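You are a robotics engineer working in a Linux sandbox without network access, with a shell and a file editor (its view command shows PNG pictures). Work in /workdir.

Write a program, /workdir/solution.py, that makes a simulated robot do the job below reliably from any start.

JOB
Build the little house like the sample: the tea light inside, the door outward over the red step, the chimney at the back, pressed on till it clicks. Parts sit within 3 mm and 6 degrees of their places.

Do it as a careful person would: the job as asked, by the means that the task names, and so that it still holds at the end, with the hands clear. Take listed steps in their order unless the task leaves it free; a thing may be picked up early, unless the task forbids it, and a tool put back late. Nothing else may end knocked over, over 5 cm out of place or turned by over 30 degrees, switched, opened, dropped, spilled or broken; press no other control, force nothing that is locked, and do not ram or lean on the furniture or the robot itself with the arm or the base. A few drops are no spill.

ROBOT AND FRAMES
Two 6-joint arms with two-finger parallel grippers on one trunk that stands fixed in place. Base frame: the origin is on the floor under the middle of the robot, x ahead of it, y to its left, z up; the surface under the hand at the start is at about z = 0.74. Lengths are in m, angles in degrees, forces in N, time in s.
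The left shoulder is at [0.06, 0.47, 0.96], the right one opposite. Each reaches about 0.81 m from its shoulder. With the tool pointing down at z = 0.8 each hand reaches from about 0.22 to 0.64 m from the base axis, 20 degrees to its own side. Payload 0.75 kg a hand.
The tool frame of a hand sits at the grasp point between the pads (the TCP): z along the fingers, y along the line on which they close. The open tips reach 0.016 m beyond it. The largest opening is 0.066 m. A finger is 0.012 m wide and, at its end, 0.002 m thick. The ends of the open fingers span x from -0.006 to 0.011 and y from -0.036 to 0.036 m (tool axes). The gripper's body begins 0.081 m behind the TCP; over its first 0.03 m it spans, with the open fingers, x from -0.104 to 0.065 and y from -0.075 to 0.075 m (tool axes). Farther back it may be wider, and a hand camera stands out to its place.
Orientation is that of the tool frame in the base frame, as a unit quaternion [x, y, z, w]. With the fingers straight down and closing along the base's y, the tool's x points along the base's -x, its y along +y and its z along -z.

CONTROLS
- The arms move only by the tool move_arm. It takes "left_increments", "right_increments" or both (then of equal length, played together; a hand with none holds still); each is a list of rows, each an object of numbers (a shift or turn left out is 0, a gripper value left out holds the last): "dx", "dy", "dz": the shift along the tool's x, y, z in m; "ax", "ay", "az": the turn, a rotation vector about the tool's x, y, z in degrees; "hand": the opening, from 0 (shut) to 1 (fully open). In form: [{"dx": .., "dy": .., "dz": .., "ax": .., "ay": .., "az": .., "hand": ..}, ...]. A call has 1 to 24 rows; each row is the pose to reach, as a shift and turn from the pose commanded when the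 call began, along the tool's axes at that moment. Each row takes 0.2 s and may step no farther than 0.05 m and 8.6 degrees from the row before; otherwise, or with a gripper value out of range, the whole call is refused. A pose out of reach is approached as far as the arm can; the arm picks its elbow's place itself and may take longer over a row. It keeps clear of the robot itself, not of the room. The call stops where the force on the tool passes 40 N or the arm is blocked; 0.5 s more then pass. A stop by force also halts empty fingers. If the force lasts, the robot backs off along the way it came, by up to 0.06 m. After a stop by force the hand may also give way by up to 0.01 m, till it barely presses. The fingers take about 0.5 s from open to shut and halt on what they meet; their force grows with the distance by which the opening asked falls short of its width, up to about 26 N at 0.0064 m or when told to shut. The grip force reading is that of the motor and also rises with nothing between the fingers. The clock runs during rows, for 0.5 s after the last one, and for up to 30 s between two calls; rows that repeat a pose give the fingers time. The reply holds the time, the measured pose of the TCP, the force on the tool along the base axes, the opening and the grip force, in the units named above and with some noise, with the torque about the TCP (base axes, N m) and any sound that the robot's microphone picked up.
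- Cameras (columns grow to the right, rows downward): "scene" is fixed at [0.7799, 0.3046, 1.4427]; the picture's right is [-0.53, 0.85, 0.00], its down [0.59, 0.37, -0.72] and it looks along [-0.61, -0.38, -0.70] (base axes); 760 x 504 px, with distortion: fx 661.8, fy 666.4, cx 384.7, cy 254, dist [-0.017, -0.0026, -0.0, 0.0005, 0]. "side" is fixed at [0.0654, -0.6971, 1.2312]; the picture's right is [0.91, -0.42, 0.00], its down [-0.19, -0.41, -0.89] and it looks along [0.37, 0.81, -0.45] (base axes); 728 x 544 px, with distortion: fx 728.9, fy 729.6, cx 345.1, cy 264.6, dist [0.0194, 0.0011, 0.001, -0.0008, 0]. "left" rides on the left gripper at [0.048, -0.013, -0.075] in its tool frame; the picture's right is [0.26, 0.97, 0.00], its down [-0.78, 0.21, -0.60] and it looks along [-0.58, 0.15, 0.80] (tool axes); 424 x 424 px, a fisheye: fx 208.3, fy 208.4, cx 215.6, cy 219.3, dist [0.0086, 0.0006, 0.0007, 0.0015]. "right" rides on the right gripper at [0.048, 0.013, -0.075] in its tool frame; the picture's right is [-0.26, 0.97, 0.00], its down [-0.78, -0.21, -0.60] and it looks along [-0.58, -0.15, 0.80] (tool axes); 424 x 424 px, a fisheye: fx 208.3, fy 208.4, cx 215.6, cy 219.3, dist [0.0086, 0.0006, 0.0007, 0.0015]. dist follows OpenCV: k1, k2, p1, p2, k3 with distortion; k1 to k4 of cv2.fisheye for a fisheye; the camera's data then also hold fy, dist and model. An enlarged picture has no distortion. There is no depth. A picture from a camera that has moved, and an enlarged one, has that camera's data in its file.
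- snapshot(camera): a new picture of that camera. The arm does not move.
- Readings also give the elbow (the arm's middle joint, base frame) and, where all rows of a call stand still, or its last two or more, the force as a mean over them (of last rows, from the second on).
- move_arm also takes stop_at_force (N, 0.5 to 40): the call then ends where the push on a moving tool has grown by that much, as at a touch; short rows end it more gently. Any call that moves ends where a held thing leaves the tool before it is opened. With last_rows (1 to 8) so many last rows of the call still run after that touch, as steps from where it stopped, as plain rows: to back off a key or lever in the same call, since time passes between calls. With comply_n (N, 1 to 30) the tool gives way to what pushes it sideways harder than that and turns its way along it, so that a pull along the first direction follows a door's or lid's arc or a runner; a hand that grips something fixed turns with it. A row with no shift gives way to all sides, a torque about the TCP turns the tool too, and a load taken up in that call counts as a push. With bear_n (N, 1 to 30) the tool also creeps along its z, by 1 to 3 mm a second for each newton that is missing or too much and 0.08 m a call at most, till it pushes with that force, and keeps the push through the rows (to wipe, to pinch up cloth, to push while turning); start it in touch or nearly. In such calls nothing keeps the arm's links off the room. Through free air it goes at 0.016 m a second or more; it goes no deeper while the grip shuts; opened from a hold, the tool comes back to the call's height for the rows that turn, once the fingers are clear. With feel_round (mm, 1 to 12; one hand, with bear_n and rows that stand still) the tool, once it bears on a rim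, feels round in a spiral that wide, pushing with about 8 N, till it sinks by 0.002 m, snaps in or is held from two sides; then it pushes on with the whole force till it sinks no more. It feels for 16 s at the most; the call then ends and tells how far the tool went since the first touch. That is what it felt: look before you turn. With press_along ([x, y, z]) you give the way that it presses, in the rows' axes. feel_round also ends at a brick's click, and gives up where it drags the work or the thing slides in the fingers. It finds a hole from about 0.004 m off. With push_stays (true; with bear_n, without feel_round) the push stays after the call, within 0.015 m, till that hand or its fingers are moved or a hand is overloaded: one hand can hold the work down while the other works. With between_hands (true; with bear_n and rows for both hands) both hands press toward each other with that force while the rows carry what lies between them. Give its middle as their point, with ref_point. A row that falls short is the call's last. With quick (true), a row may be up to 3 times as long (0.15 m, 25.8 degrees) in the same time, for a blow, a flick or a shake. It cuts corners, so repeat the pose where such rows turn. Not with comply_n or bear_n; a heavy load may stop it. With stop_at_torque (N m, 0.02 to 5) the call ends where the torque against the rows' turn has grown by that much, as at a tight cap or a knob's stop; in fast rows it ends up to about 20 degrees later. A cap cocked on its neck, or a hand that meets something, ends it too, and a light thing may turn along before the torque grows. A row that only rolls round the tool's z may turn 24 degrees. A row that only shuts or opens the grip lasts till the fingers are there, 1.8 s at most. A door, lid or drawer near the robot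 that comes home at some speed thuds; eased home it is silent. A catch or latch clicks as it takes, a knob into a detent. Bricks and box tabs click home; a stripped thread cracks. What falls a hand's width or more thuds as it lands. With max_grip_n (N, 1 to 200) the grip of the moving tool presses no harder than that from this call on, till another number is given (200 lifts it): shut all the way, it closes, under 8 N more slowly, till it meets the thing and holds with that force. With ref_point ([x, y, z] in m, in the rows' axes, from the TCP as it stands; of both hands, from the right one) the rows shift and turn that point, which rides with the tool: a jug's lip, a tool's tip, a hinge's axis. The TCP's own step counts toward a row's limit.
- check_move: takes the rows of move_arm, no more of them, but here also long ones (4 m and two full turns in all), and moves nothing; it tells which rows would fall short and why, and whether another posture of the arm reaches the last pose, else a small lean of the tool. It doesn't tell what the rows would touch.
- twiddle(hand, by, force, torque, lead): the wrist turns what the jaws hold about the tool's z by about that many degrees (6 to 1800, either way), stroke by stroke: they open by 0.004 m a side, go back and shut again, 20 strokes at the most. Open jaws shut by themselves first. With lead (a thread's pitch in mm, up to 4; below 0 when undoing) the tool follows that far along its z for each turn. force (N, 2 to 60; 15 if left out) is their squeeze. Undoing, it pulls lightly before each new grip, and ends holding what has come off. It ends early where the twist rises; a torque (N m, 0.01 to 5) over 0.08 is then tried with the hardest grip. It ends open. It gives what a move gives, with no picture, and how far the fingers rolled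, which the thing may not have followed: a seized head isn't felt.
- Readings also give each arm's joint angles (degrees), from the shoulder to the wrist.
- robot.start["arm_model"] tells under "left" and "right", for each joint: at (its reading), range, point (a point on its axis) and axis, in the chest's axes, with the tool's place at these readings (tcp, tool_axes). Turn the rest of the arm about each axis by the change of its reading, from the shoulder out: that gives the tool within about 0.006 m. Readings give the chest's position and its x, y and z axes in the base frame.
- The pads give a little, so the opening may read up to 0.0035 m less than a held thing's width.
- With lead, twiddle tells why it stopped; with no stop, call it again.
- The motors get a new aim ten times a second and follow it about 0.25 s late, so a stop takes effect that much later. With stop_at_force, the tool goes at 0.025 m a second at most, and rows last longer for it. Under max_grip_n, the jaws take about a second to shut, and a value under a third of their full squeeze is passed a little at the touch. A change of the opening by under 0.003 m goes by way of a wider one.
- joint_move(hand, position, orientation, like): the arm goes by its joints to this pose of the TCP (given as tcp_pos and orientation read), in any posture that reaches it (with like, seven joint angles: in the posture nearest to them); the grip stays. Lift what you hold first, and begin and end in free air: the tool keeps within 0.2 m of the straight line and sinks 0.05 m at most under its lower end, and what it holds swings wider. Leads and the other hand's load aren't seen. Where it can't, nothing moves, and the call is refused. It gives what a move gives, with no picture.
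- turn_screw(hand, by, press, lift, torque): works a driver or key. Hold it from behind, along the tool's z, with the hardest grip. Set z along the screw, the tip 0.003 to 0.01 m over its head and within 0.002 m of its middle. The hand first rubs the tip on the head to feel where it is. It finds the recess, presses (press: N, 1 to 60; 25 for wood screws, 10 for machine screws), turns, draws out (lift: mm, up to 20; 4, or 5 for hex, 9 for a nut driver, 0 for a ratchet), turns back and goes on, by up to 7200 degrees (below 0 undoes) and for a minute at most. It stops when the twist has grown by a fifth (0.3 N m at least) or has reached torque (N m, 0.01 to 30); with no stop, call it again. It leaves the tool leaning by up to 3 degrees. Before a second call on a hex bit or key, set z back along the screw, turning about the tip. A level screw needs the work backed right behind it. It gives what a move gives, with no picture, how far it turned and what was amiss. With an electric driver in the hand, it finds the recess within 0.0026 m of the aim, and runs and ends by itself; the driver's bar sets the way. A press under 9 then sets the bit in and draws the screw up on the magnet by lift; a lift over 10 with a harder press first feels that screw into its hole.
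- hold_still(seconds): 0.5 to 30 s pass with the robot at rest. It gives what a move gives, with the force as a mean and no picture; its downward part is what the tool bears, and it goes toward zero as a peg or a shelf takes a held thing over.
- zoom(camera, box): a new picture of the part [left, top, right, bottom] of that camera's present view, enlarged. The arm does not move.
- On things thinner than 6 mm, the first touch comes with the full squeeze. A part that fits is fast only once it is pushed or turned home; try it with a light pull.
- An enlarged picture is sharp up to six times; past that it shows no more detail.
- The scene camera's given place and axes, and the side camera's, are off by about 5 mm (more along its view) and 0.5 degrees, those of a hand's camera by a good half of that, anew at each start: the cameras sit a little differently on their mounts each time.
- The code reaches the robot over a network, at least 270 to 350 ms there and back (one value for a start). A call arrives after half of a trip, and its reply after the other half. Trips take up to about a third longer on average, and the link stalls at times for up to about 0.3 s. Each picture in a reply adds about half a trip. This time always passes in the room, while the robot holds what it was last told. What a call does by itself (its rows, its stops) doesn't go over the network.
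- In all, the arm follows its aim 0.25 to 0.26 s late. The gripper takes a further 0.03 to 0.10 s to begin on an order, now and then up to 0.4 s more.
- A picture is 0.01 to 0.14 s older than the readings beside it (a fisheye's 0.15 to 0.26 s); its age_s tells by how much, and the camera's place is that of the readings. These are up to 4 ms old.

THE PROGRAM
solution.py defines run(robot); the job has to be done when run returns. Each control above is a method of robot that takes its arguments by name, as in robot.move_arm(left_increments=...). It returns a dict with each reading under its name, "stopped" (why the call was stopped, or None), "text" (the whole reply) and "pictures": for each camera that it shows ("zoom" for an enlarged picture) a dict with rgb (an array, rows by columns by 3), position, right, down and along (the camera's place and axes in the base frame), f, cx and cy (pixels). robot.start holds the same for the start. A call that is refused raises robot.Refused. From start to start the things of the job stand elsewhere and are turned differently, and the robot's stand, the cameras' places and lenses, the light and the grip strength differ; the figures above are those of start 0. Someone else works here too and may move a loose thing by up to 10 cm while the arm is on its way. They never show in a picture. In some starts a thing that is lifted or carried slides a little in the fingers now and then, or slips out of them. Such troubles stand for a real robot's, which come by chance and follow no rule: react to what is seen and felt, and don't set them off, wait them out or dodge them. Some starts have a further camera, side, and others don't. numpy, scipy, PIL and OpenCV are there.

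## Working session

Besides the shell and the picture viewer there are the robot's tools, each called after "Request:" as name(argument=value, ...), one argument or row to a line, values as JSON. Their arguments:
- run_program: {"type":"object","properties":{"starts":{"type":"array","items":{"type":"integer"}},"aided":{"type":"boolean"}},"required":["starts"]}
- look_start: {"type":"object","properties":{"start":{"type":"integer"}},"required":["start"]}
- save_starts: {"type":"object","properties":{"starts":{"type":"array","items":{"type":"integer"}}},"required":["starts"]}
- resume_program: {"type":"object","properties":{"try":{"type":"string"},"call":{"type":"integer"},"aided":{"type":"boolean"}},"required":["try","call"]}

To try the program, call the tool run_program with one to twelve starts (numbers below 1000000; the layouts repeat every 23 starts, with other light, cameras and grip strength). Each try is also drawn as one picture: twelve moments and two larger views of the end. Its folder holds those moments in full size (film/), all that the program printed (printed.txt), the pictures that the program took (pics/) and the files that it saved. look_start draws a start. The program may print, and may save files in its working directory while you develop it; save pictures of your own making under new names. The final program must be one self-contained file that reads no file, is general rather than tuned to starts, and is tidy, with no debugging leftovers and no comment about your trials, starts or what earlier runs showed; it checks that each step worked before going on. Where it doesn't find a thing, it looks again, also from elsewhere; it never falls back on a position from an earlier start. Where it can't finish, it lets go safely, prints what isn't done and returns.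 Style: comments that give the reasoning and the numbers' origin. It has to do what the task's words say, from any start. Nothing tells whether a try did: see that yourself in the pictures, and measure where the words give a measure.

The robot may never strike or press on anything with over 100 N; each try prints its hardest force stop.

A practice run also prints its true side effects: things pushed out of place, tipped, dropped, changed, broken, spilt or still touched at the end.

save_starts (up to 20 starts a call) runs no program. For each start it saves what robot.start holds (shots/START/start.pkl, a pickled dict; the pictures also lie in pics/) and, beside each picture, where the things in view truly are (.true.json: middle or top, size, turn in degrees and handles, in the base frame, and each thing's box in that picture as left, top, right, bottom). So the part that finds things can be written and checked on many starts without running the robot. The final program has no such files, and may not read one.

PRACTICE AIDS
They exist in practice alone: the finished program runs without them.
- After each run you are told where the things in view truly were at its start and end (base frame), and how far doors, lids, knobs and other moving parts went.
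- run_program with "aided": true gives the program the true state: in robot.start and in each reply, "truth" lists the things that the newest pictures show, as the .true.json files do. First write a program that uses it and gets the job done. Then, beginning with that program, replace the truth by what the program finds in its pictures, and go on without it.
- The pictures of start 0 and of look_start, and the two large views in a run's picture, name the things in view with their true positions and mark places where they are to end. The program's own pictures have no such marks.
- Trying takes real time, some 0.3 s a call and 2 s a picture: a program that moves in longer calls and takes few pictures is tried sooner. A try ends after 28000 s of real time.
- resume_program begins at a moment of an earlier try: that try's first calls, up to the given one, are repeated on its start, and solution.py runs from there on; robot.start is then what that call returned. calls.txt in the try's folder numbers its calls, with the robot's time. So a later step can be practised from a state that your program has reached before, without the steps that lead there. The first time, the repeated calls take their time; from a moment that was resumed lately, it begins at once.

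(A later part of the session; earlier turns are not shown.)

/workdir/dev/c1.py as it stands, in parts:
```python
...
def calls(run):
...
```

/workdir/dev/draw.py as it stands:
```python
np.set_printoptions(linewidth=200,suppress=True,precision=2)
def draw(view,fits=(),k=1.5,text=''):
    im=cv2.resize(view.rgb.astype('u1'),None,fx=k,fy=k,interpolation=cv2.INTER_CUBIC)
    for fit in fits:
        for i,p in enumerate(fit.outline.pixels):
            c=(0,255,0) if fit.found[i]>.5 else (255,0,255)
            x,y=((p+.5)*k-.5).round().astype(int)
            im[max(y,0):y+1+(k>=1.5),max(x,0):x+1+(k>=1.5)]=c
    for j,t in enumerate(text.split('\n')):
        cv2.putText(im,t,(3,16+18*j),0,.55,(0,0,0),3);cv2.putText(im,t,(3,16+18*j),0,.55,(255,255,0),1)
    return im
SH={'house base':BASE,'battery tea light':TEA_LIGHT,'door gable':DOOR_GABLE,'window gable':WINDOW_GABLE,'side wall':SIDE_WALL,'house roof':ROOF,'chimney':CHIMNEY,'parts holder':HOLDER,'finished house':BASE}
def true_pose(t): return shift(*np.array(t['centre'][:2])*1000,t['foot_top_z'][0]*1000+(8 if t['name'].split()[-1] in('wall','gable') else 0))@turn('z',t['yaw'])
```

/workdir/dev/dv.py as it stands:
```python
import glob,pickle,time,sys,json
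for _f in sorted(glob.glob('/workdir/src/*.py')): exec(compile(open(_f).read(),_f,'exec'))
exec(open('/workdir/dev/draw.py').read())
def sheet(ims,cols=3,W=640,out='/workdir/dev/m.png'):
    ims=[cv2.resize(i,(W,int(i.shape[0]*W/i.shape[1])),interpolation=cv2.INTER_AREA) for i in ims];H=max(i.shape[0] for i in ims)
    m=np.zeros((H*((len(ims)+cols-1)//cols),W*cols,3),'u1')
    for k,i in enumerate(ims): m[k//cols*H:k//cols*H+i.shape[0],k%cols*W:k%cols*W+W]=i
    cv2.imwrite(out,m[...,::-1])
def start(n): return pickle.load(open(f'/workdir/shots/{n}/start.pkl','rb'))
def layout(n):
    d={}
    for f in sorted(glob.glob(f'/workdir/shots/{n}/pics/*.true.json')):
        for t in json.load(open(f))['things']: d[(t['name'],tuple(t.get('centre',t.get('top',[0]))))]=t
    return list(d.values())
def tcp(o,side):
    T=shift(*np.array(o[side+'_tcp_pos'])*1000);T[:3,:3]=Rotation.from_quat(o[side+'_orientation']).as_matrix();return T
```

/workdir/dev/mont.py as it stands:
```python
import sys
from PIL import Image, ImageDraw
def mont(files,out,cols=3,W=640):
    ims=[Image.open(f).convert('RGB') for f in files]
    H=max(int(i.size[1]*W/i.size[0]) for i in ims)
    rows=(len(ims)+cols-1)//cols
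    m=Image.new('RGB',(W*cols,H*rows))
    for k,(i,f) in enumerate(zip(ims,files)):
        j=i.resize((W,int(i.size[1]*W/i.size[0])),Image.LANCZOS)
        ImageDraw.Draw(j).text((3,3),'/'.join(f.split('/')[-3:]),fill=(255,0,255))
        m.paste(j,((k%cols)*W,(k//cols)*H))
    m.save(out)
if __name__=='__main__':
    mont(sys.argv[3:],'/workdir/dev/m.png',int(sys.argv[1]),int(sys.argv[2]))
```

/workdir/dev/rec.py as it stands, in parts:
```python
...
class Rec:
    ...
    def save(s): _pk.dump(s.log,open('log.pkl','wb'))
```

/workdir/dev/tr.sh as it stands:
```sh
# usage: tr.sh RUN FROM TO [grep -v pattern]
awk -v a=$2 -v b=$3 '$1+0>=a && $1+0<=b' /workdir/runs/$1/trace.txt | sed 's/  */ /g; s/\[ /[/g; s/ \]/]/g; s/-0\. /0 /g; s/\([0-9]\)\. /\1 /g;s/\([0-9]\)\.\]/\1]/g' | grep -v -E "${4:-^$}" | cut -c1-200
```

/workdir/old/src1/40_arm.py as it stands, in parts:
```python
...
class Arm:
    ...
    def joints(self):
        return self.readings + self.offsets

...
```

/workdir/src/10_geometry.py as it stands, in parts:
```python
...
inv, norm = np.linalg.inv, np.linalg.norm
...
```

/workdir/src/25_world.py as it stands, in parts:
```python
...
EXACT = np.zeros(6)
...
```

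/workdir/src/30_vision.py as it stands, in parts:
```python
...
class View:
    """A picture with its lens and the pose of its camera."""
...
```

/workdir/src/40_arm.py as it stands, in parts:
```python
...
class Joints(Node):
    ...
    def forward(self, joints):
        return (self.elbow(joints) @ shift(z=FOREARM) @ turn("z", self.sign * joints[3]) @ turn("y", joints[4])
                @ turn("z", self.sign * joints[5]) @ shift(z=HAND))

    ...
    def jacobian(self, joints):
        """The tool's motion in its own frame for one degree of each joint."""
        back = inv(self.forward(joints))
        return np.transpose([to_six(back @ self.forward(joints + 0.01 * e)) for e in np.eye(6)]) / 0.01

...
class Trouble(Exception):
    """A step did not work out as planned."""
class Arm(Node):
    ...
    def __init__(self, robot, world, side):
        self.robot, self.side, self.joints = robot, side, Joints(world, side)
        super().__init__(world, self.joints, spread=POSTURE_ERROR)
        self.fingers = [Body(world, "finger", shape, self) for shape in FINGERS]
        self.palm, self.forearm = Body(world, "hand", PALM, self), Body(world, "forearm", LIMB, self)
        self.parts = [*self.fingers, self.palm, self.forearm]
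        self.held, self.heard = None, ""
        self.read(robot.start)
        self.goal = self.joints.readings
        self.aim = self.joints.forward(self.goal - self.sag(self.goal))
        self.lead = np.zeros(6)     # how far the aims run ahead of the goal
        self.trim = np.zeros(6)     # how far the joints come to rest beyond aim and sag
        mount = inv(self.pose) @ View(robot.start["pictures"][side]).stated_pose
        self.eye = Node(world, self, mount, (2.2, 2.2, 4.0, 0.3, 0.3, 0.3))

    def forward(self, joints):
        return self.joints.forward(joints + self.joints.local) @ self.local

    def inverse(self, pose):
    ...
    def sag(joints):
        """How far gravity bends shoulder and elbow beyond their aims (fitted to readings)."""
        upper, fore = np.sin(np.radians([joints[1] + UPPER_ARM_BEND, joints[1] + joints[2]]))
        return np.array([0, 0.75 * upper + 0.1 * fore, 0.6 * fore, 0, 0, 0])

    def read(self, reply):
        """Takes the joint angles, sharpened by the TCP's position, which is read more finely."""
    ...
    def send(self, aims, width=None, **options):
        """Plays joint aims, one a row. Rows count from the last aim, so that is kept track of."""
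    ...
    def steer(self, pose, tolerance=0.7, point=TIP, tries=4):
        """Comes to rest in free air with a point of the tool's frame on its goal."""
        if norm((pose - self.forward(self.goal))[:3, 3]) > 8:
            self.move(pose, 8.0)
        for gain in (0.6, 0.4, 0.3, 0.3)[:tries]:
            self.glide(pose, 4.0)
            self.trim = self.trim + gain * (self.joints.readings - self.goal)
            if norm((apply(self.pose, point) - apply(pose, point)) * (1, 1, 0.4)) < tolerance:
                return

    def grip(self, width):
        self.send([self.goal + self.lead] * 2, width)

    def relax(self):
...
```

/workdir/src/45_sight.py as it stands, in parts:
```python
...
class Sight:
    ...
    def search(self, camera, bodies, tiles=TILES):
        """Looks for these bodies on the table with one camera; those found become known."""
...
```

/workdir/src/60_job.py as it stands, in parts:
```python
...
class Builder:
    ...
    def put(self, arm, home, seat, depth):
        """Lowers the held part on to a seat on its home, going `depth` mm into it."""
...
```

View /workdir/runs/015_start4/film.png

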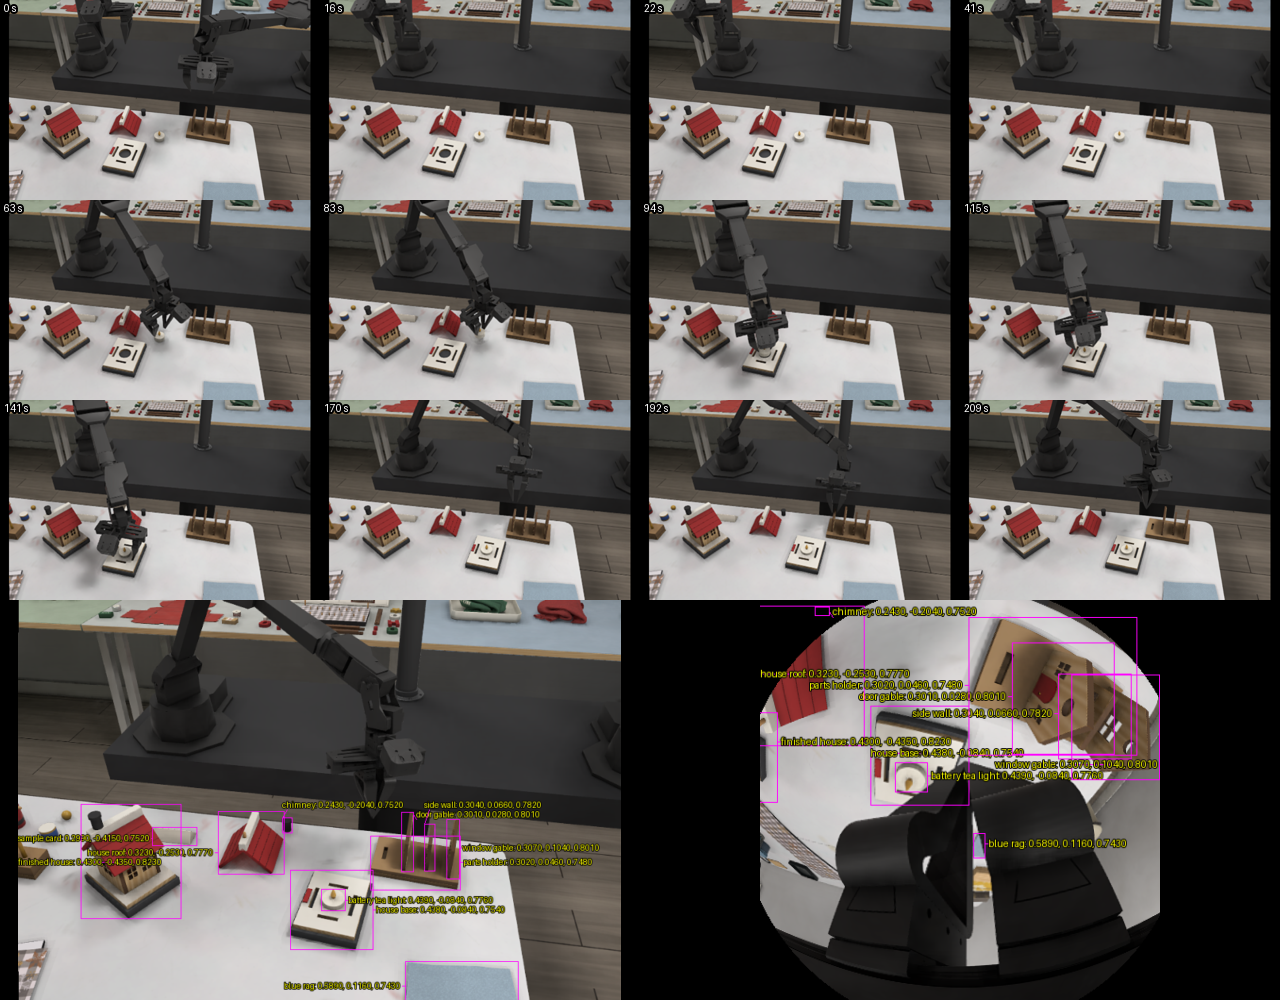

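```bash
cd /workdir && python3 - <<'E'
import pickle
l=pickle.load(open('/workdir/runs/015_start8/log.pkl','rb'))
for i,(n,k,o) in enumerate(l):
  if i>=44:
    print(i,n,k.get('camera',''),o.get('right_tcp_pos'),o.get('right_grip_width'),o.get('right_grasp_force'),[(t['centre'],t['tilt']) for t in o.get('truth',[]) if 'tea' in t['name']])
E
python3 dev/mont.py 4 450 runs/015_start8/o044.jpg runs/015_start8/o051.jpg runs/015_start8/o052.jpg runs/015_start8/o053.jpg
```

```text
44 zoom right None None None [([0.285, -0.006, 0.758], 0)]
45 move_arm  [0.2833, -0.0019, 0.7817] 0.052 0.1 [([0.285, -0.006, 0.758], 0)]
46 move_arm  [0.2843, -0.0031, 0.7673] 0.052 0.1 [([0.285, -0.006, 0.758], 0)]
47 move_arm  [0.2846, -0.0027, 0.7677] 0.0348 32.9 [([0.286, -0.007, 0.758], 1)]
48 move_arm  [0.2839, -0.001, 0.7887] 0.0348 32.4 [([0.285, -0.004, 0.779], 1)]
49 move_arm  [0.4552, -0.0038, 0.8105] 0.023 0.1 [([0.453, -0.006, 0.776], 0)]
50 snapshot right None None None [([0.455, -0.006, 0.777], 5)]
51 zoom right None None None [([0.455, -0.006, 0.777], 5)]
52 zoom scene None None None [([0.455, -0.006, 0.777], 4)]
53 zoom side None None None [([0.455, -0.006, 0.777], 3)]
54 move_arm  [0.455, -0.0001, 0.812] 0.0 25.9 [([0.454, -0.004, 0.777], 2)]
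55 snapshot left None None None [([0.454, -0.004, 0.777], 2)]
56 snapshot right None None None [([0.454, -0.004, 0.777], 2)]
57 snapshot scene None None None [([0.454, -0.004, 0.777], 2)]
58 snapshot side None None None [([0.454, -0.004, 0.777], 2)]
```

View /workdir/dev/m.png

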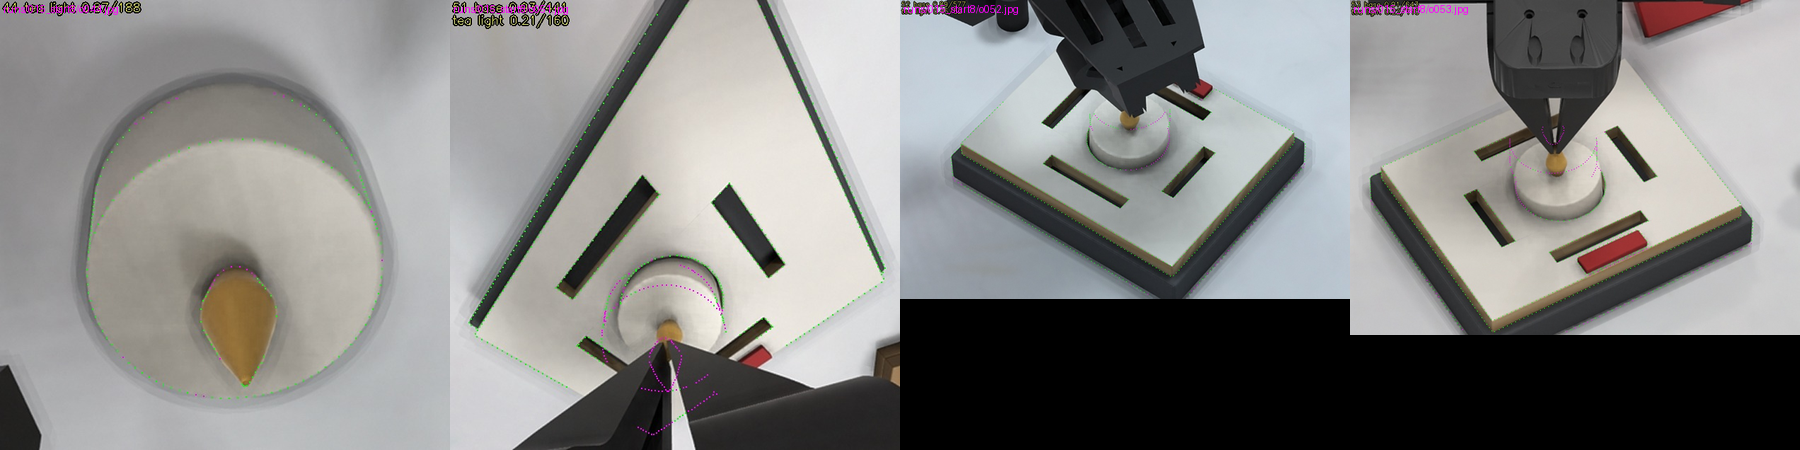

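```bash
cd /workdir && cat > dev/c4.py <<'E'
# large corrections of held parts, and glides needed per step
import re,sys,glob,numpy as np
for f in sorted(glob.glob(f'/workdir/runs/{sys.argv[1]}*/trace.txt')):
    out=[];n=0;big=[]
    for l in open(f):
        if 'PUT' in l: n=0
        if 'glide' in l and 'push 0 ' not in l: n+=1
        m=re.search(r'=> (\w+).*\[(.*)\]',l)
        if m: v=np.array(m[2].split(),float);out.append('%s:%d(%.1f)'%(m[1][:3],n,np.linalg.norm(v[:3])))
        m=re.search(r'^ *(\d+).*see (left|right) .*\| ([a-z ]+) ([\d.]+)/\d+ \[(.*?)\]',l)
        if m:
            v=np.array(m[5].split(),float)
            if np.linalg.norm(v[:3])>3 or np.linalg.norm(v[3:])>2.5 or float(m[4])<.6: big.append(f'{m[1]} {m[3]} {m[4]} {v}')
    print(f.split('/')[-2],*out,*big)
E
python3 dev/c4.py 015; grep -h '!!' runs/015*/trace.txt | cut -c10-80 | sort | uniq -c; sh dev/tr.sh 015_start13 255 312 'see (scene|side)|cal'| cut -c1-120
```

```text
015_start1 tea:2(0.4) sid:3(0.5) sid:2(0.6) doo:2(0.6) win:2(0.5) roo:1(0.3)
015_start10 tea:6(0.5) sid:3(0.3) sid:2(0.4) doo:2(0.4) win:2(0.6) 150 side wall 0.77 [-3.2 -0.1 -1.2  0.2  3.9  0.2] 182 door gable 0.82 [-2.7  0.1 -2.  -0.1  0.6  0. ]
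015_start12 tea:8(0.9) sid:2(0.3) sid:2(0.7) doo:2(0.5) win:2(0.7) roo:1(0.2)
015_start13 tea:2(0.9) sid:2(0.3) sid:2(0.4) doo:2(0.5) win:2(0.2) roo:1(0.5) chi:2(0.8) 197 door gable 0.86 [ 3.1 -0.   0.6 -0.1 -0.8  0.1] 267 roof 0.84 [ 0.1  2.  -3.2  1.4  0.1 -0.1]
015_start14 tea:2(0.9) sid:2(0.4) sid:2(0.5) doo:2(0.4) win:2(0.6) roo:1(0.5) chi:2(0.5) 51 tea light 0.57 [ 0.4 -0.8  0.8  0.   0.5  0. ]
015_start17 tea:2(0.6) sid:2(0.2) sid:2(0.3) doo:2(0.2) win:2(0.5)
015_start3 tea:2(0.7) sid:8(0.3) sid:2(0.5) doo:2(0.6) win:2(0.6) roo:2(0.7) chi:2(0.9)
015_start4 tea:2(0.7)
015_start6 tea:2(0.7) sid:2(0.4) sid:2(0.4) doo:2(0.6) win:2(0.4) roo:1(0.6)
015_start7 tea:2(0.7) sid:2(0.5) sid:2(0.4) doo:2(0.4) win:2(0.4) roo:4(0.3)
015_start8 51 tea light 0.21 [ 2.9  5.2 -1.9  0.3 -0.  -0. ]
015_start9 tea:2(0.7) sid:2(0.3) sid:7(0.4) doo:4(0.4) win:10(0.2) roo:2(1.0) chi:3(0.6) 110 side wall 0.92 [-1.9  0.3 -2.9  0.5  0.   0.3] 224 window gable 0.72 [-5.  -0.2 -2.2  0.3  2.7  0.9] 328 chimney 0.95 [ 2.9  1.6  2.   0.2 -0.3 -0. ]
      4       !! move_arm {'heard': 'snap'}
      1       !! move_arm {'stopped': 'stopped in row 12 (right hand): the held
      1       !! move_arm {'stopped': 'stopped in row 3 (right hand): the held 
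 255 542 glide [0.33 0.22 0.22] push 0 w 28.3 z 74.0
 256 542 see right roof 0.86/373 [-0.1 -0.3 -0.4 -0.1 0 -0] 
 258 548 glide [2.95 0.94 2.96] push 0 w 28.3 z 66.0
 259 551 glide [-0.41 -1.93 -1.08] push 0 w 28.3 z 66.0
 260 555 glide [1.16 -0.02 -0.54] push 0 w 28.3 z 66.0
 261 560 glide [0.62 0.32 0.33] push 0 w 28.3 z 54.0
 263 566 glide [-1.45 0.6 -1.29] push 0 w 12.6 z 20.0
 263 566 PUT right base 
 266 578 see right* sample+ 0.92/502 [1.4 -0.8 -1.2 -0.2 0.1 -0.1] MISS tea light,side wall,side wall,window gable
 267 578 see right base+ 0.90/147 [-0.3 0.2 0.2 0.1 0.1 -0] | roof 0.84/254 [0.1 2 -3.2 1.4 0.1 -0.1] MISS tea light,sid
 270 585 glide [-2.88 0.94 -1.72] push 0 w 12.6 z 83.0
 271 588 glide [0.35 -0.08 -2.08] push 0 w 12.6 z 83.0
 272 588 see right base+ 0.89/148 [-0.2 0.4 -0.1 0.1 0.1 0] | roof 0.85/251 [0 -0.2 0.2 -0.1 0.1 -0] MISS tea light,side
 275 596 glide [0.51 0.8 0.9] push 0.3 w 12.6 z 78.0
 275 596 RELEASE right base 
 277 602 glide [-2.73 -0.95 0.8] push 0 w 28.1 z 155.0
 279 604 see right base+ 0.88/552 [0.8 -0.3 -0.2 0 0 -0] MISS tea light,side wall,side wall,window gable
 281 604 => roof [0.23 0.41 -0.01 -0.36 0.23 -0.34]
 281 604 MOUNT chimney
 281 604 TAKE right chimney G(lean 25 hd 30 tip [0 0 17])
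 284 613 see right* sample+ 0.84/617 [-0.6 0.5 -0.6 0 0.1 0] MISS tea light,side wall,side wall,window gable
 285 613 see right chimney 0.99/85 [0.3 0.5 0.5 0 0 0.1] 
 287 620 glide [-0.73 -0.69 -0.18] push 0 w 34.0 z 37.0
 288 620 see right chimney 0.99/74 [0.1 -0.1 0.2 0 0 0.1] 
 289 624 glide [0.33 0.44 2.25] push 0 w 34.0 z 29.0
 290 629 glide [1.55 1.31 -0.67] push 0 w 34.0 z 17.0
 292 636 glide [2.17 1.39 -1.83] push 0 w 17.3 z 20.0
 292 636 PUT right roof 
 294 641 see right* sample+ 0.98/430 [-0.7 0.9 0.2 0.1 0.1 0.2] MISS sample,base,tea light,side wall,side wall,door gabl
 295 641 see right base+ 0.97/284 [-0.2 0.3 0.5 0.1 -0.1 0.1] | chimney 1.00/63 [-1.5 -1.1 0 -0.6 0.8 0.1] MISS base,tea
 299 649 glide [0.46 -0.66 -1.75] push 0 w 17.3 z 157.9
 300 649 see right base+ 0.97/261 [0 -0.5 0.1 0 0 0] | chimney 1.00/67 [0.5 0.1 0.1 0 0 0.2] MISS base,tea light,side wa
 303 657 glide [-0.01 -0.59 -5.99] push 2 w 17.3 z 151.9
 304 657 !! move_arm {'heard': 'snap'}
 305 664 glide [2.99 0.2 0.54] push 2.5 w 17.3 z 141.9
 305 664 PRESS right
 305 664 RELEASE right roof 
 307 670 glide [-0.26 -2.68 -3.77] push 0 w 34.1 z 178.3
 309 672 see right base+ 0.98/359 [0.1 1.5 0.2 0.2 0 0] MISS tea light,side wall,side wall,door gable,window gable
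 311 672 => chimney [0.79 -0.01 0.15 0.06 -1.3 0.08]
```

```bash
cd /workdir && cat > dev/mkreplay.py <<'E'
import pickle,sys
run,a,b,grip=sys.argv[1],int(sys.argv[2]),int(sys.argv[3]),eval(sys.argv[4])
l=pickle.load(open(f'/workdir/runs/{run}/log.pkl','rb'))
C=[(n,k) for n,k,o in l[a+1:b+1]];side=[x for x in C[0][1] if 'incr' in x][0].split('_')[0]
C[0][1][side+'_increments'][0]['hand']=grip.pop('w',0)/66;C[0][1].update(grip);C[0][1][side+'_increments']+=C[0][1][side+'_increments'][-1:]*4
open('/workdir/solution.py','w').write(f'''C={C!r}
def run(robot):
    for n,k in C:
        o=getattr(robot,n)(**k);print(o['time_s'],o['{side}_grip_width'],o['{side}_grasp_force'],o['{side}_tcp_pos'],o['stopped'],o.get('heard'))
''')
E
python3 dev/mkreplay.py 015_start4 98 101 "{'w':3.3}"
```

```text
(no output)
```

Request:
resume_program(
  try="015_start4",
  call=98,
  aided=true,
)

```text
start 4: the program ran to its end; ended at 207 s after 3 calls; force stops 0; side effects: none; picture: runs/016_start4/film.png
truly, at the start (base frame, m): house base middle [0.47, -0.212, 0.754], turned -5.0 degrees; battery tea light middle [0.362, -0.121, 0.758], turned -97.0 degrees; door gable middle [0.301, 0.03, 0.801], turned -4.0 degrees; window gable middle [0.307, 0.106, 0.801], turned -4.0 degrees; side wall middle [0.304, 0.068, 0.782], turned -4.0 degrees; side wall middle [0.298, -0.008, 0.782], turned -4.0 degrees; house roof middle [0.323, -0.253, 0.777], turned -89.0 degrees; chimney middle [0.243, -0.204, 0.752], turned 133.0 degrees; parts holder middle [0.303, 0.049, 0.748], turned -94.0 degrees; blue rag middle [0.589, 0.116, 0.743], its own corners [[0.507, 0.186, 0.743], [0.519, 0.039, 0.743], [0.665, 0.047, 0.746], [0.654, 0.194, 0.743]], 100% lying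 open; finished house middle [0.43, -0.435, 0.823], turned -121.0 degrees; sample card middle [0.299, -0.415, 0.752], turned -90.0 degrees
truly, at the end (base frame, m): house base middle [0.438, -0.084, 0.754], turned -6.0 degrees; battery tea light middle [0.439, -0.084, 0.776], turned -130.0 degrees; door gable middle [0.301, 0.028, 0.801], turned -5.0 degrees; window gable middle [0.307, 0.104, 0.801], turned -5.0 degrees; side wall middle [0.304, 0.066, 0.782], turned -5.0 degrees; side wall middle [0.224, -0.013, 0.769], turned 180.0 degrees; house roof middle [0.323, -0.253, 0.777], turned -89.0 degrees; chimney middle [0.243, -0.204, 0.752], turned 133.0 degrees; parts holder middle [0.303, 0.047, 0.748], turned -95.0 degrees; blue rag middle [0.589, 0.116, 0.743], its own corners [[0.507, 0.186, 0.743], [0.519, 0.039, 0.743], [0.665, 0.047, 0.746], [0.654, 0.194, 0.743]], 100% lying open; sample card middle [0.299, -0.415, 0.752], turned -90.0 degrees; finished house middle [0.43, -0.435, 0.823], turned -121.0 degrees
199.0 0.0054 9.7 [0.2939, -0.0031, 0.8211] None None
204.0 0.0054 9.5 [0.2929, -0.0017, 0.8412] None None
207.2 0.0036 0.0 [0.3495, -0.0346, 0.8817] stopped in row 12 (right hand): the held thing left the tool; the commanded pose is now the measured one None
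```

```bash
cd /workdir && python3 -c "
from PIL import Image
i=Image.open('runs/016_start4/film.png');i.crop((0,i.size[1]-400,1280,i.size[1])).save('dev/m.png')"
```

```text
(no output)
```

View /workdir/dev/m.png

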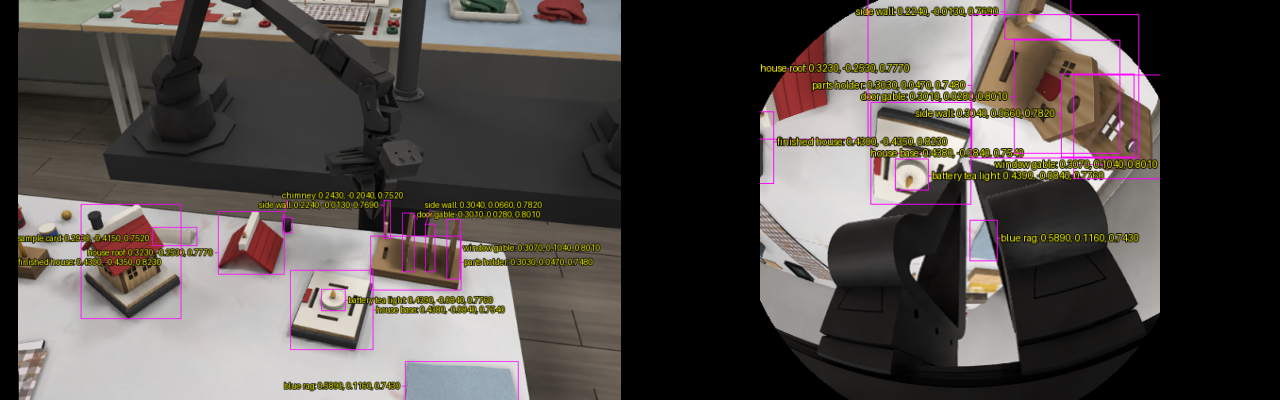

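```bash
cd /workdir && python3 dev/mkreplay.py 015_start4 98 101 "{'w':4.4}"
```

```text
(no output)
```

Request:
resume_program(
  try="015_start4",
  call=98,
  aided=true,
)

```text
start 4: the program ran to its end; ended at 210 s after 3 calls; force stops 0; side effects: th side2 is still touched; th side2 does not stay where it was left; picture: runs/017_start4/film.png
truly, at the start (base frame, m): house base middle [0.47, -0.212, 0.754], turned -5.0 degrees; battery tea light middle [0.362, -0.121, 0.758], turned -97.0 degrees; door gable middle [0.301, 0.03, 0.801], turned -4.0 degrees; window gable middle [0.307, 0.106, 0.801], turned -4.0 degrees; side wall middle [0.304, 0.068, 0.782], turned -4.0 degrees; side wall middle [0.298, -0.008, 0.782], turned -4.0 degrees; house roof middle [0.323, -0.253, 0.777], turned -89.0 degrees; chimney middle [0.243, -0.204, 0.752], turned 133.0 degrees; parts holder middle [0.303, 0.049, 0.748], turned -94.0 degrees; blue rag middle [0.589, 0.116, 0.743], its own corners [[0.507, 0.186, 0.743], [0.519, 0.039, 0.743], [0.665, 0.047, 0.746], [0.654, 0.194, 0.743]], 100% lying open; finished house middle [0.43, -0.435, 0.823], turned -121.0 degrees; sample card middle [0.299, -0.415, 0.752], turned -90.0 degrees
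truly, at the end (base frame, m): house base middle [0.438, -0.084, 0.754], turned -6.0 degrees; battery tea light middle [0.439, -0.084, 0.776], turned -130.0 degrees; door gable middle [0.301, 0.027, 0.801], turned -5.0 degrees; window gable middle [0.307, 0.102, 0.801], turned -5.0 degrees; side wall middle [0.304, 0.064, 0.782], turned -5.0 degrees; side wall middle [0.474, -0.091, 0.828], turned 84.0 degrees; house roof middle [0.323, -0.253, 0.777], turned -89.0 degrees; parts holder middle [0.302, 0.046, 0.748], turned -95.0 degrees; blue rag middle [0.589, 0.116, 0.743], its own corners [[0.507, 0.186, 0.743], [0.519, 0.039, 0.743], [0.665, 0.047, 0.746], [0.654, 0.194, 0.743]], 100% lying open; finished house middle [0.43, -0.435, 0.823], turned -121.0 degrees; sample card middle [0.299, -0.415, 0.752], turned -90.0 degrees; pine shelf block middle [0.762, 0.125, 0.749], turned -94.0 degrees; narrow foam brush middle [0.863, -0.078, 0.745], turned -4.0 degrees; medium foam brush middle [0.867, -0.029, 0.745], turned 2.0 degrees; wide foam brush middle [0.863, 0.031, 0.745], turned 5.0 degrees
199.0 0.0049 30.4 [0.2939, -0.0026, 0.8208] None None
204.0 0.0049 30.3 [0.293, -0.002, 0.8411] None None
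209.7 0.0049 30.0 [0.4685, -0.0987, 0.8551] None None
```

```bash
cd /workdir && python3 dev/mkreplay.py 015_start4 98 101 "{'w':2.3}"
```

```text
(no output)
```

Request:
resume_program(
  try="015_start4",
  call=98,
  aided=true,
)

```text
start 4: the program ran to its end; ended at 210 s after 3 calls; force stops 0; side effects: th side2 is still touched; th side2 does not stay where it was left; picture: runs/018_start4/film.png
truly, at the start (base frame, m): house base middle [0.47, -0.212, 0.754], turned -5.0 degrees; battery tea light middle [0.362, -0.121, 0.758], turned -97.0 degrees; door gable middle [0.301, 0.03, 0.801], turned -4.0 degrees; window gable middle [0.307, 0.106, 0.801], turned -4.0 degrees; side wall middle [0.304, 0.068, 0.782], turned -4.0 degrees; side wall middle [0.298, -0.008, 0.782], turned -4.0 degrees; house roof middle [0.323, -0.253, 0.777], turned -89.0 degrees; chimney middle [0.243, -0.204, 0.752], turned 133.0 degrees; parts holder middle [0.303, 0.049, 0.748], turned -94.0 degrees; blue rag middle [0.589, 0.116, 0.743], its own corners [[0.507, 0.186, 0.743], [0.519, 0.039, 0.743], [0.665, 0.047, 0.746], [0.654, 0.194, 0.743]], 100% lying open; finished house middle [0.43, -0.435, 0.823], turned -121.0 degrees; sample card middle [0.299, -0.415, 0.752], turned -90.0 degrees
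truly, at the end (base frame, m): house base middle [0.438, -0.084, 0.754], turned -6.0 degrees; battery tea light middle [0.439, -0.084, 0.776], turned -130.0 degrees; door gable middle [0.3, 0.027, 0.801], turned -5.0 degrees; window gable middle [0.307, 0.103, 0.801], turned -5.0 degrees; side wall middle [0.304, 0.065, 0.782], turned -5.0 degrees; side wall middle [0.475, -0.092, 0.828], turned 84.0 degrees; house roof middle [0.323, -0.253, 0.777], turned -89.0 degrees; parts holder middle [0.302, 0.046, 0.748], turned -95.0 degrees; blue rag middle [0.589, 0.116, 0.743], its own corners [[0.507, 0.186, 0.743], [0.519, 0.039, 0.743], [0.665, 0.047, 0.746], [0.654, 0.194, 0.743]], 100% lying open; finished house middle [0.43, -0.435, 0.823], turned -121.0 degrees; sample card middle [0.299, -0.415, 0.752], turned -90.0 degrees; pine shelf block middle [0.762, 0.125, 0.749], turned -94.0 degrees; narrow foam brush middle [0.863, -0.078, 0.745], turned -4.0 degrees; medium foam brush middle [0.867, -0.029, 0.745], turned 2.0 degrees; wide foam brush middle [0.863, 0.031, 0.745], turned 5.0 degrees
199.0 0.0052 14.4 [0.2939, -0.0016, 0.821] None None
204.0 0.0052 14.3 [0.2931, -0.002, 0.8406] None None
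209.7 0.0052 14.0 [0.4696, -0.0999, 0.8551] None None
```

```bash
cd /workdir && cat > dev/c5.py <<'E'
__name__='x';exec(open('/workdir/dev/c1.py').read())
import re,os
X=[]
for d in sorted(glob.glob('/workdir/runs/015*')):
    run=os.path.basename(d);free={int(l.split()[0]) for l in open(d+'/trace.txt') if 'glide' in l and 'push 0 ' in l}
    for x in calls(run):
        e=x['q']-x['Q'][-1]
        if x['i'] in free and np.abs(e).max()<1:
            a=x['a'];J=a.joints.jacobian(x['q']);T=a.joints.forward(x['q'])
            lev=-np.degrees(T[2,:3]@J[:3])/200
            X.append((int(run.split('start')[1])*2+(x['side']=='left'),*x['q'],*(e+a.sag(x['q'])),*lev))
X=np.array(X);np.save('/workdir/dev/sag.npy',X);r,q,e,lev=X[:,0],X[:,1:7],X[:,7:13],X[:,13:]
up,fo=np.sin(np.radians(q[:,1]+11.227)),np.sin(np.radians(q[:,1]+q[:,2]));hand=lev[:,2]-1.5*fo
for j,F in((1,[up,fo,hand]),(2,[fo,hand]),(3,[lev[:,3]]),(4,[lev[:,4]]),(4,[lev[:,4],up*0+1]),(3,[lev[:,3],np.sin(np.radians(q[:,5]))]),(4,[lev[:,4],np.cos(np.radians(q[:,5]))])):
    A=np.array(F).T;c=np.linalg.lstsq(A,e[:,j],rcond=None)[0];res=e[:,j]-A@c
    print(j,c,'sd %.3f -> %.3f'%(e[:,j].std(),res.std()),'between runs %.3f'%np.std([res[r==k].mean() for k in np.unique(r) if (r==k).sum()>10]))
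E
python3 dev/c5.py; python3 - <<'E'
import pickle,numpy as np
for n,name in((6,'chimney'),(10,'house roof'),(12,'chimney'),(17,'house roof')):
    l=pickle.load(open(f'/workdir/runs/015_start{n}/log.pkl','rb'));last=None
    for i,(c,k,o) in enumerate(l):
        if c=='move_arm': continue
        for t in o.get('truth',[]):
            if t['name']==name:
                if last and np.linalg.norm(np.subtract(t['centre'],last[1]))>.01: print(n,name,'between',last[0],i,'of',len(l))
                last=(i,t['centre'])
E
```

```text
1 [ 0.71  0.35 -0.04] sd 0.229 -> 0.191 between runs 0.068
2 [0.74 0.12] sd 0.301 -> 0.284 between runs 0.107
3 [0.39] sd 0.208 -> 0.178 between runs 0.083
4 [0.13] sd 0.242 -> 0.241 between runs 0.065
4 [ 0.18 -0.01] sd 0.242 -> 0.241 between runs 0.066
3 [0.08 0.11] sd 0.208 -> 0.172 between runs 0.082
4 [ 0.16 -0.01] sd 0.242 -> 0.241 between runs 0.065
6 chimney between 248 251 of 257
10 house roof between 234 238 of 244
12 chimney between 261 264 of 270
17 house roof between 266 270 of 276
```

```bash
cd /workdir && cp -r src old/src_v1 && python3 - <<'E'
p='src/40_arm.py';s=open(p).read()
s=s.replace("np.array([0, 0.75 * upper + 0.1 * fore, 0.6 * fore, 0, 0, 0])","np.array([0, 0.71 * upper + 0.33 * fore, 0.77 * fore, 0, 0, 0])")
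s=s.replace('''                self.aim = self.joints.forward(self.goal - self.sag(self.goal))
                raise Trouble(f"the {self.side} arm stopped: {reply['stopped']}")
''','''                self.aim = self.joints.forward(self.goal - self.sag(self.goal))
            if self.held and self.width < 0.7 * self.held_width:
                lost, self.held = self.held, None
                lost.put(lost.pose, EXACT)
                lost.known = False
                raise Trouble(f"the {lost.name} slipped out of the fingers")
            if reply["stopped"]:
                raise Trouble(f"the {self.side} arm {reply['stopped']}")
''')
s=s.replace('self.held, self.heard = None, ""','self.held, self.held_width, self.heard = None, 0.0, ""')
s=s.replace('''    def grip(self, width):
        self.send([self.goal + self.lead] * 2, width)
''','''    def grip(self, width, force=200):
        self.send([self.goal + self.lead] * (2 if width else 5), width, max_grip_n=force)
''')
s=s.replace("(0.6, 0.4, 0.3, 0.3)[:tries]","(0.5, 0.35, 0.3, 0.25, 0.2, 0.2)[:tries]")
open(p,'w').write(s)
E
grep -n "stopped" -A4 src/40_arm.py | head -30; grep -n "commanded\|measured" -r dev/lib1.py dev/x1.py old/*.py 2>/dev/null | head
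```

```text
139:            if reply["stopped"]:
140-                self.goal, self.trim, self.lead = self.joints.readings, np.zeros(6), np.zeros(6)
141-                self.aim = self.joints.forward(self.goal - self.sag(self.goal))
142-            if self.held and self.width < 0.7 * self.held_width:
143-                lost, self.held = self.held, None
--
147:            if reply["stopped"]:
148:                raise Trouble(f"the {self.side} arm {reply['stopped']}")
149-
150-    def follow(self, goals, width=None, **options):
151-        """Goes through joint goals, each joint's aim leading by its friction in the way it turns."""
152-        aims = []
```

```bash
cd /workdir && cat > dev/c6.py <<'E'
exec(open('/workdir/dev/dv.py').read())
for run in sys.argv[1:]:
    l=pickle.load(open(f'/workdir/runs/{run}/log.pkl','rb'));W={}
    for i,(n,k,o) in enumerate(l):
        for c,p in o.get('pictures',{}).items(): v=View(p);W.setdefault((k.get('camera',c),n),[]).append([*v.white,*v.size])
    for k,w in sorted(W.items()): w=np.array(w);print(run,k,len(w),np.percentile(w[:,1],[0,10,50,100]).round(),'r/b',np.percentile(w[:,0]/w[:,2],[0,50,100]),w[:,3:].max(0))
E
python3 dev/c6.py 015_start9 015_start14 | cut -c5-; python3 dev/mont.py 4 450 runs/015_start9/o2{0,1}?.jpg; ls runs/015_start9/o2{0,1}?.jpg
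```

```text
start9 ('left', 'snapshot') 10 [201. 210. 225. 254.] r/b [0.94 0.95 0.99] [424. 424.]
start9 ('left', 'start') 1 [245. 245. 245. 245.] r/b [0.96 0.96 0.96] [424. 424.]
start9 ('left', 'zoom') 26 [211. 214. 223. 242.] r/b [0.94 0.95 0.97] [424. 424.]
start9 ('right', 'snapshot') 9 [183. 187. 205. 220.] r/b [0.97 0.98 0.99] [424. 424.]
start9 ('right', 'start') 1 [230. 230. 230. 230.] r/b [0.98 0.98 0.98] [424. 424.]
start9 ('right', 'zoom') 22 [186. 199. 210. 225.] r/b [0.97 0.98 1.  ] [424. 424.]
start9 ('scene', 'snapshot') 1 [221. 221. 221. 221.] r/b [0.99 0.99 0.99] [760. 504.]
start9 ('scene', 'start') 1 [219. 219. 219. 219.] r/b [0.99 0.99 0.99] [760. 504.]
start9 ('scene', 'zoom') 40 [202. 216. 226. 253.] r/b [0.99 0.99 1.03] [760. 505.]
start9 ('side', 'snapshot') 1 [207. 207. 207. 207.] r/b [1. 1. 1.] [728. 544.]
start9 ('side', 'start') 1 [205. 205. 205. 205.] r/b [1. 1. 1.] [728. 544.]
start9 ('side', 'zoom') 25 [168. 180. 205. 210.] r/b [0.99 1.   1.05] [728. 543.]
start14 ('left', 'snapshot') 13 [199. 203. 212. 220.] r/b [0.94 0.95 0.97] [424. 424.]
start14 ('left', 'start') 1 [192. 192. 192. 192.] r/b [0.95 0.95 0.95] [424. 424.]
start14 ('left', 'zoom') 31 [182. 189. 202. 227.] r/b [0.94 0.95 0.98] [424. 424.]
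start14 ('right', 'snapshot') 6 [171. 174. 185. 187.] r/b [0.96 0.97 0.98] [424. 424.]
start14 ('right', 'start') 1 [178. 178. 178. 178.] r/b [0.97 0.97 0.97] [424. 424.]
start14 ('right', 'zoom') 13 [142. 162. 189. 199.] r/b [0.96 0.97 1.  ] [424. 424.]
start14 ('scene', 'snapshot') 1 [221. 221. 221. 221.] r/b [0.98 0.98 0.98] [760. 504.]
start14 ('scene', 'start') 1 [217. 217. 217. 217.] r/b [0.98 0.98 0.98] [760. 504.]
start14 ('scene', 'zoom') 35 [179. 202. 212. 223.] r/b [0.97 0.98 1.01] [760. 505.]
start14 ('side', 'snapshot') 1 [211. 211. 211. 211.] r/b [1.04 1.04 1.04] [728. 544.]
start14 ('side', 'start') 1 [210. 210. 210. 210.] r/b [1.04 1.04 1.04] [728. 544.]
start14 ('side', 'zoom') 21 [212. 213. 215. 219.] r/b [1.03 1.04 1.05] [728. 543.]
runs/015_start9/o205.jpg
runs/015_start9/o206.jpg
runs/015_start9/o207.jpg
runs/015_start9/o210.jpg
runs/015_start9/o211.jpg
runs/015_start9/o214.jpg
```

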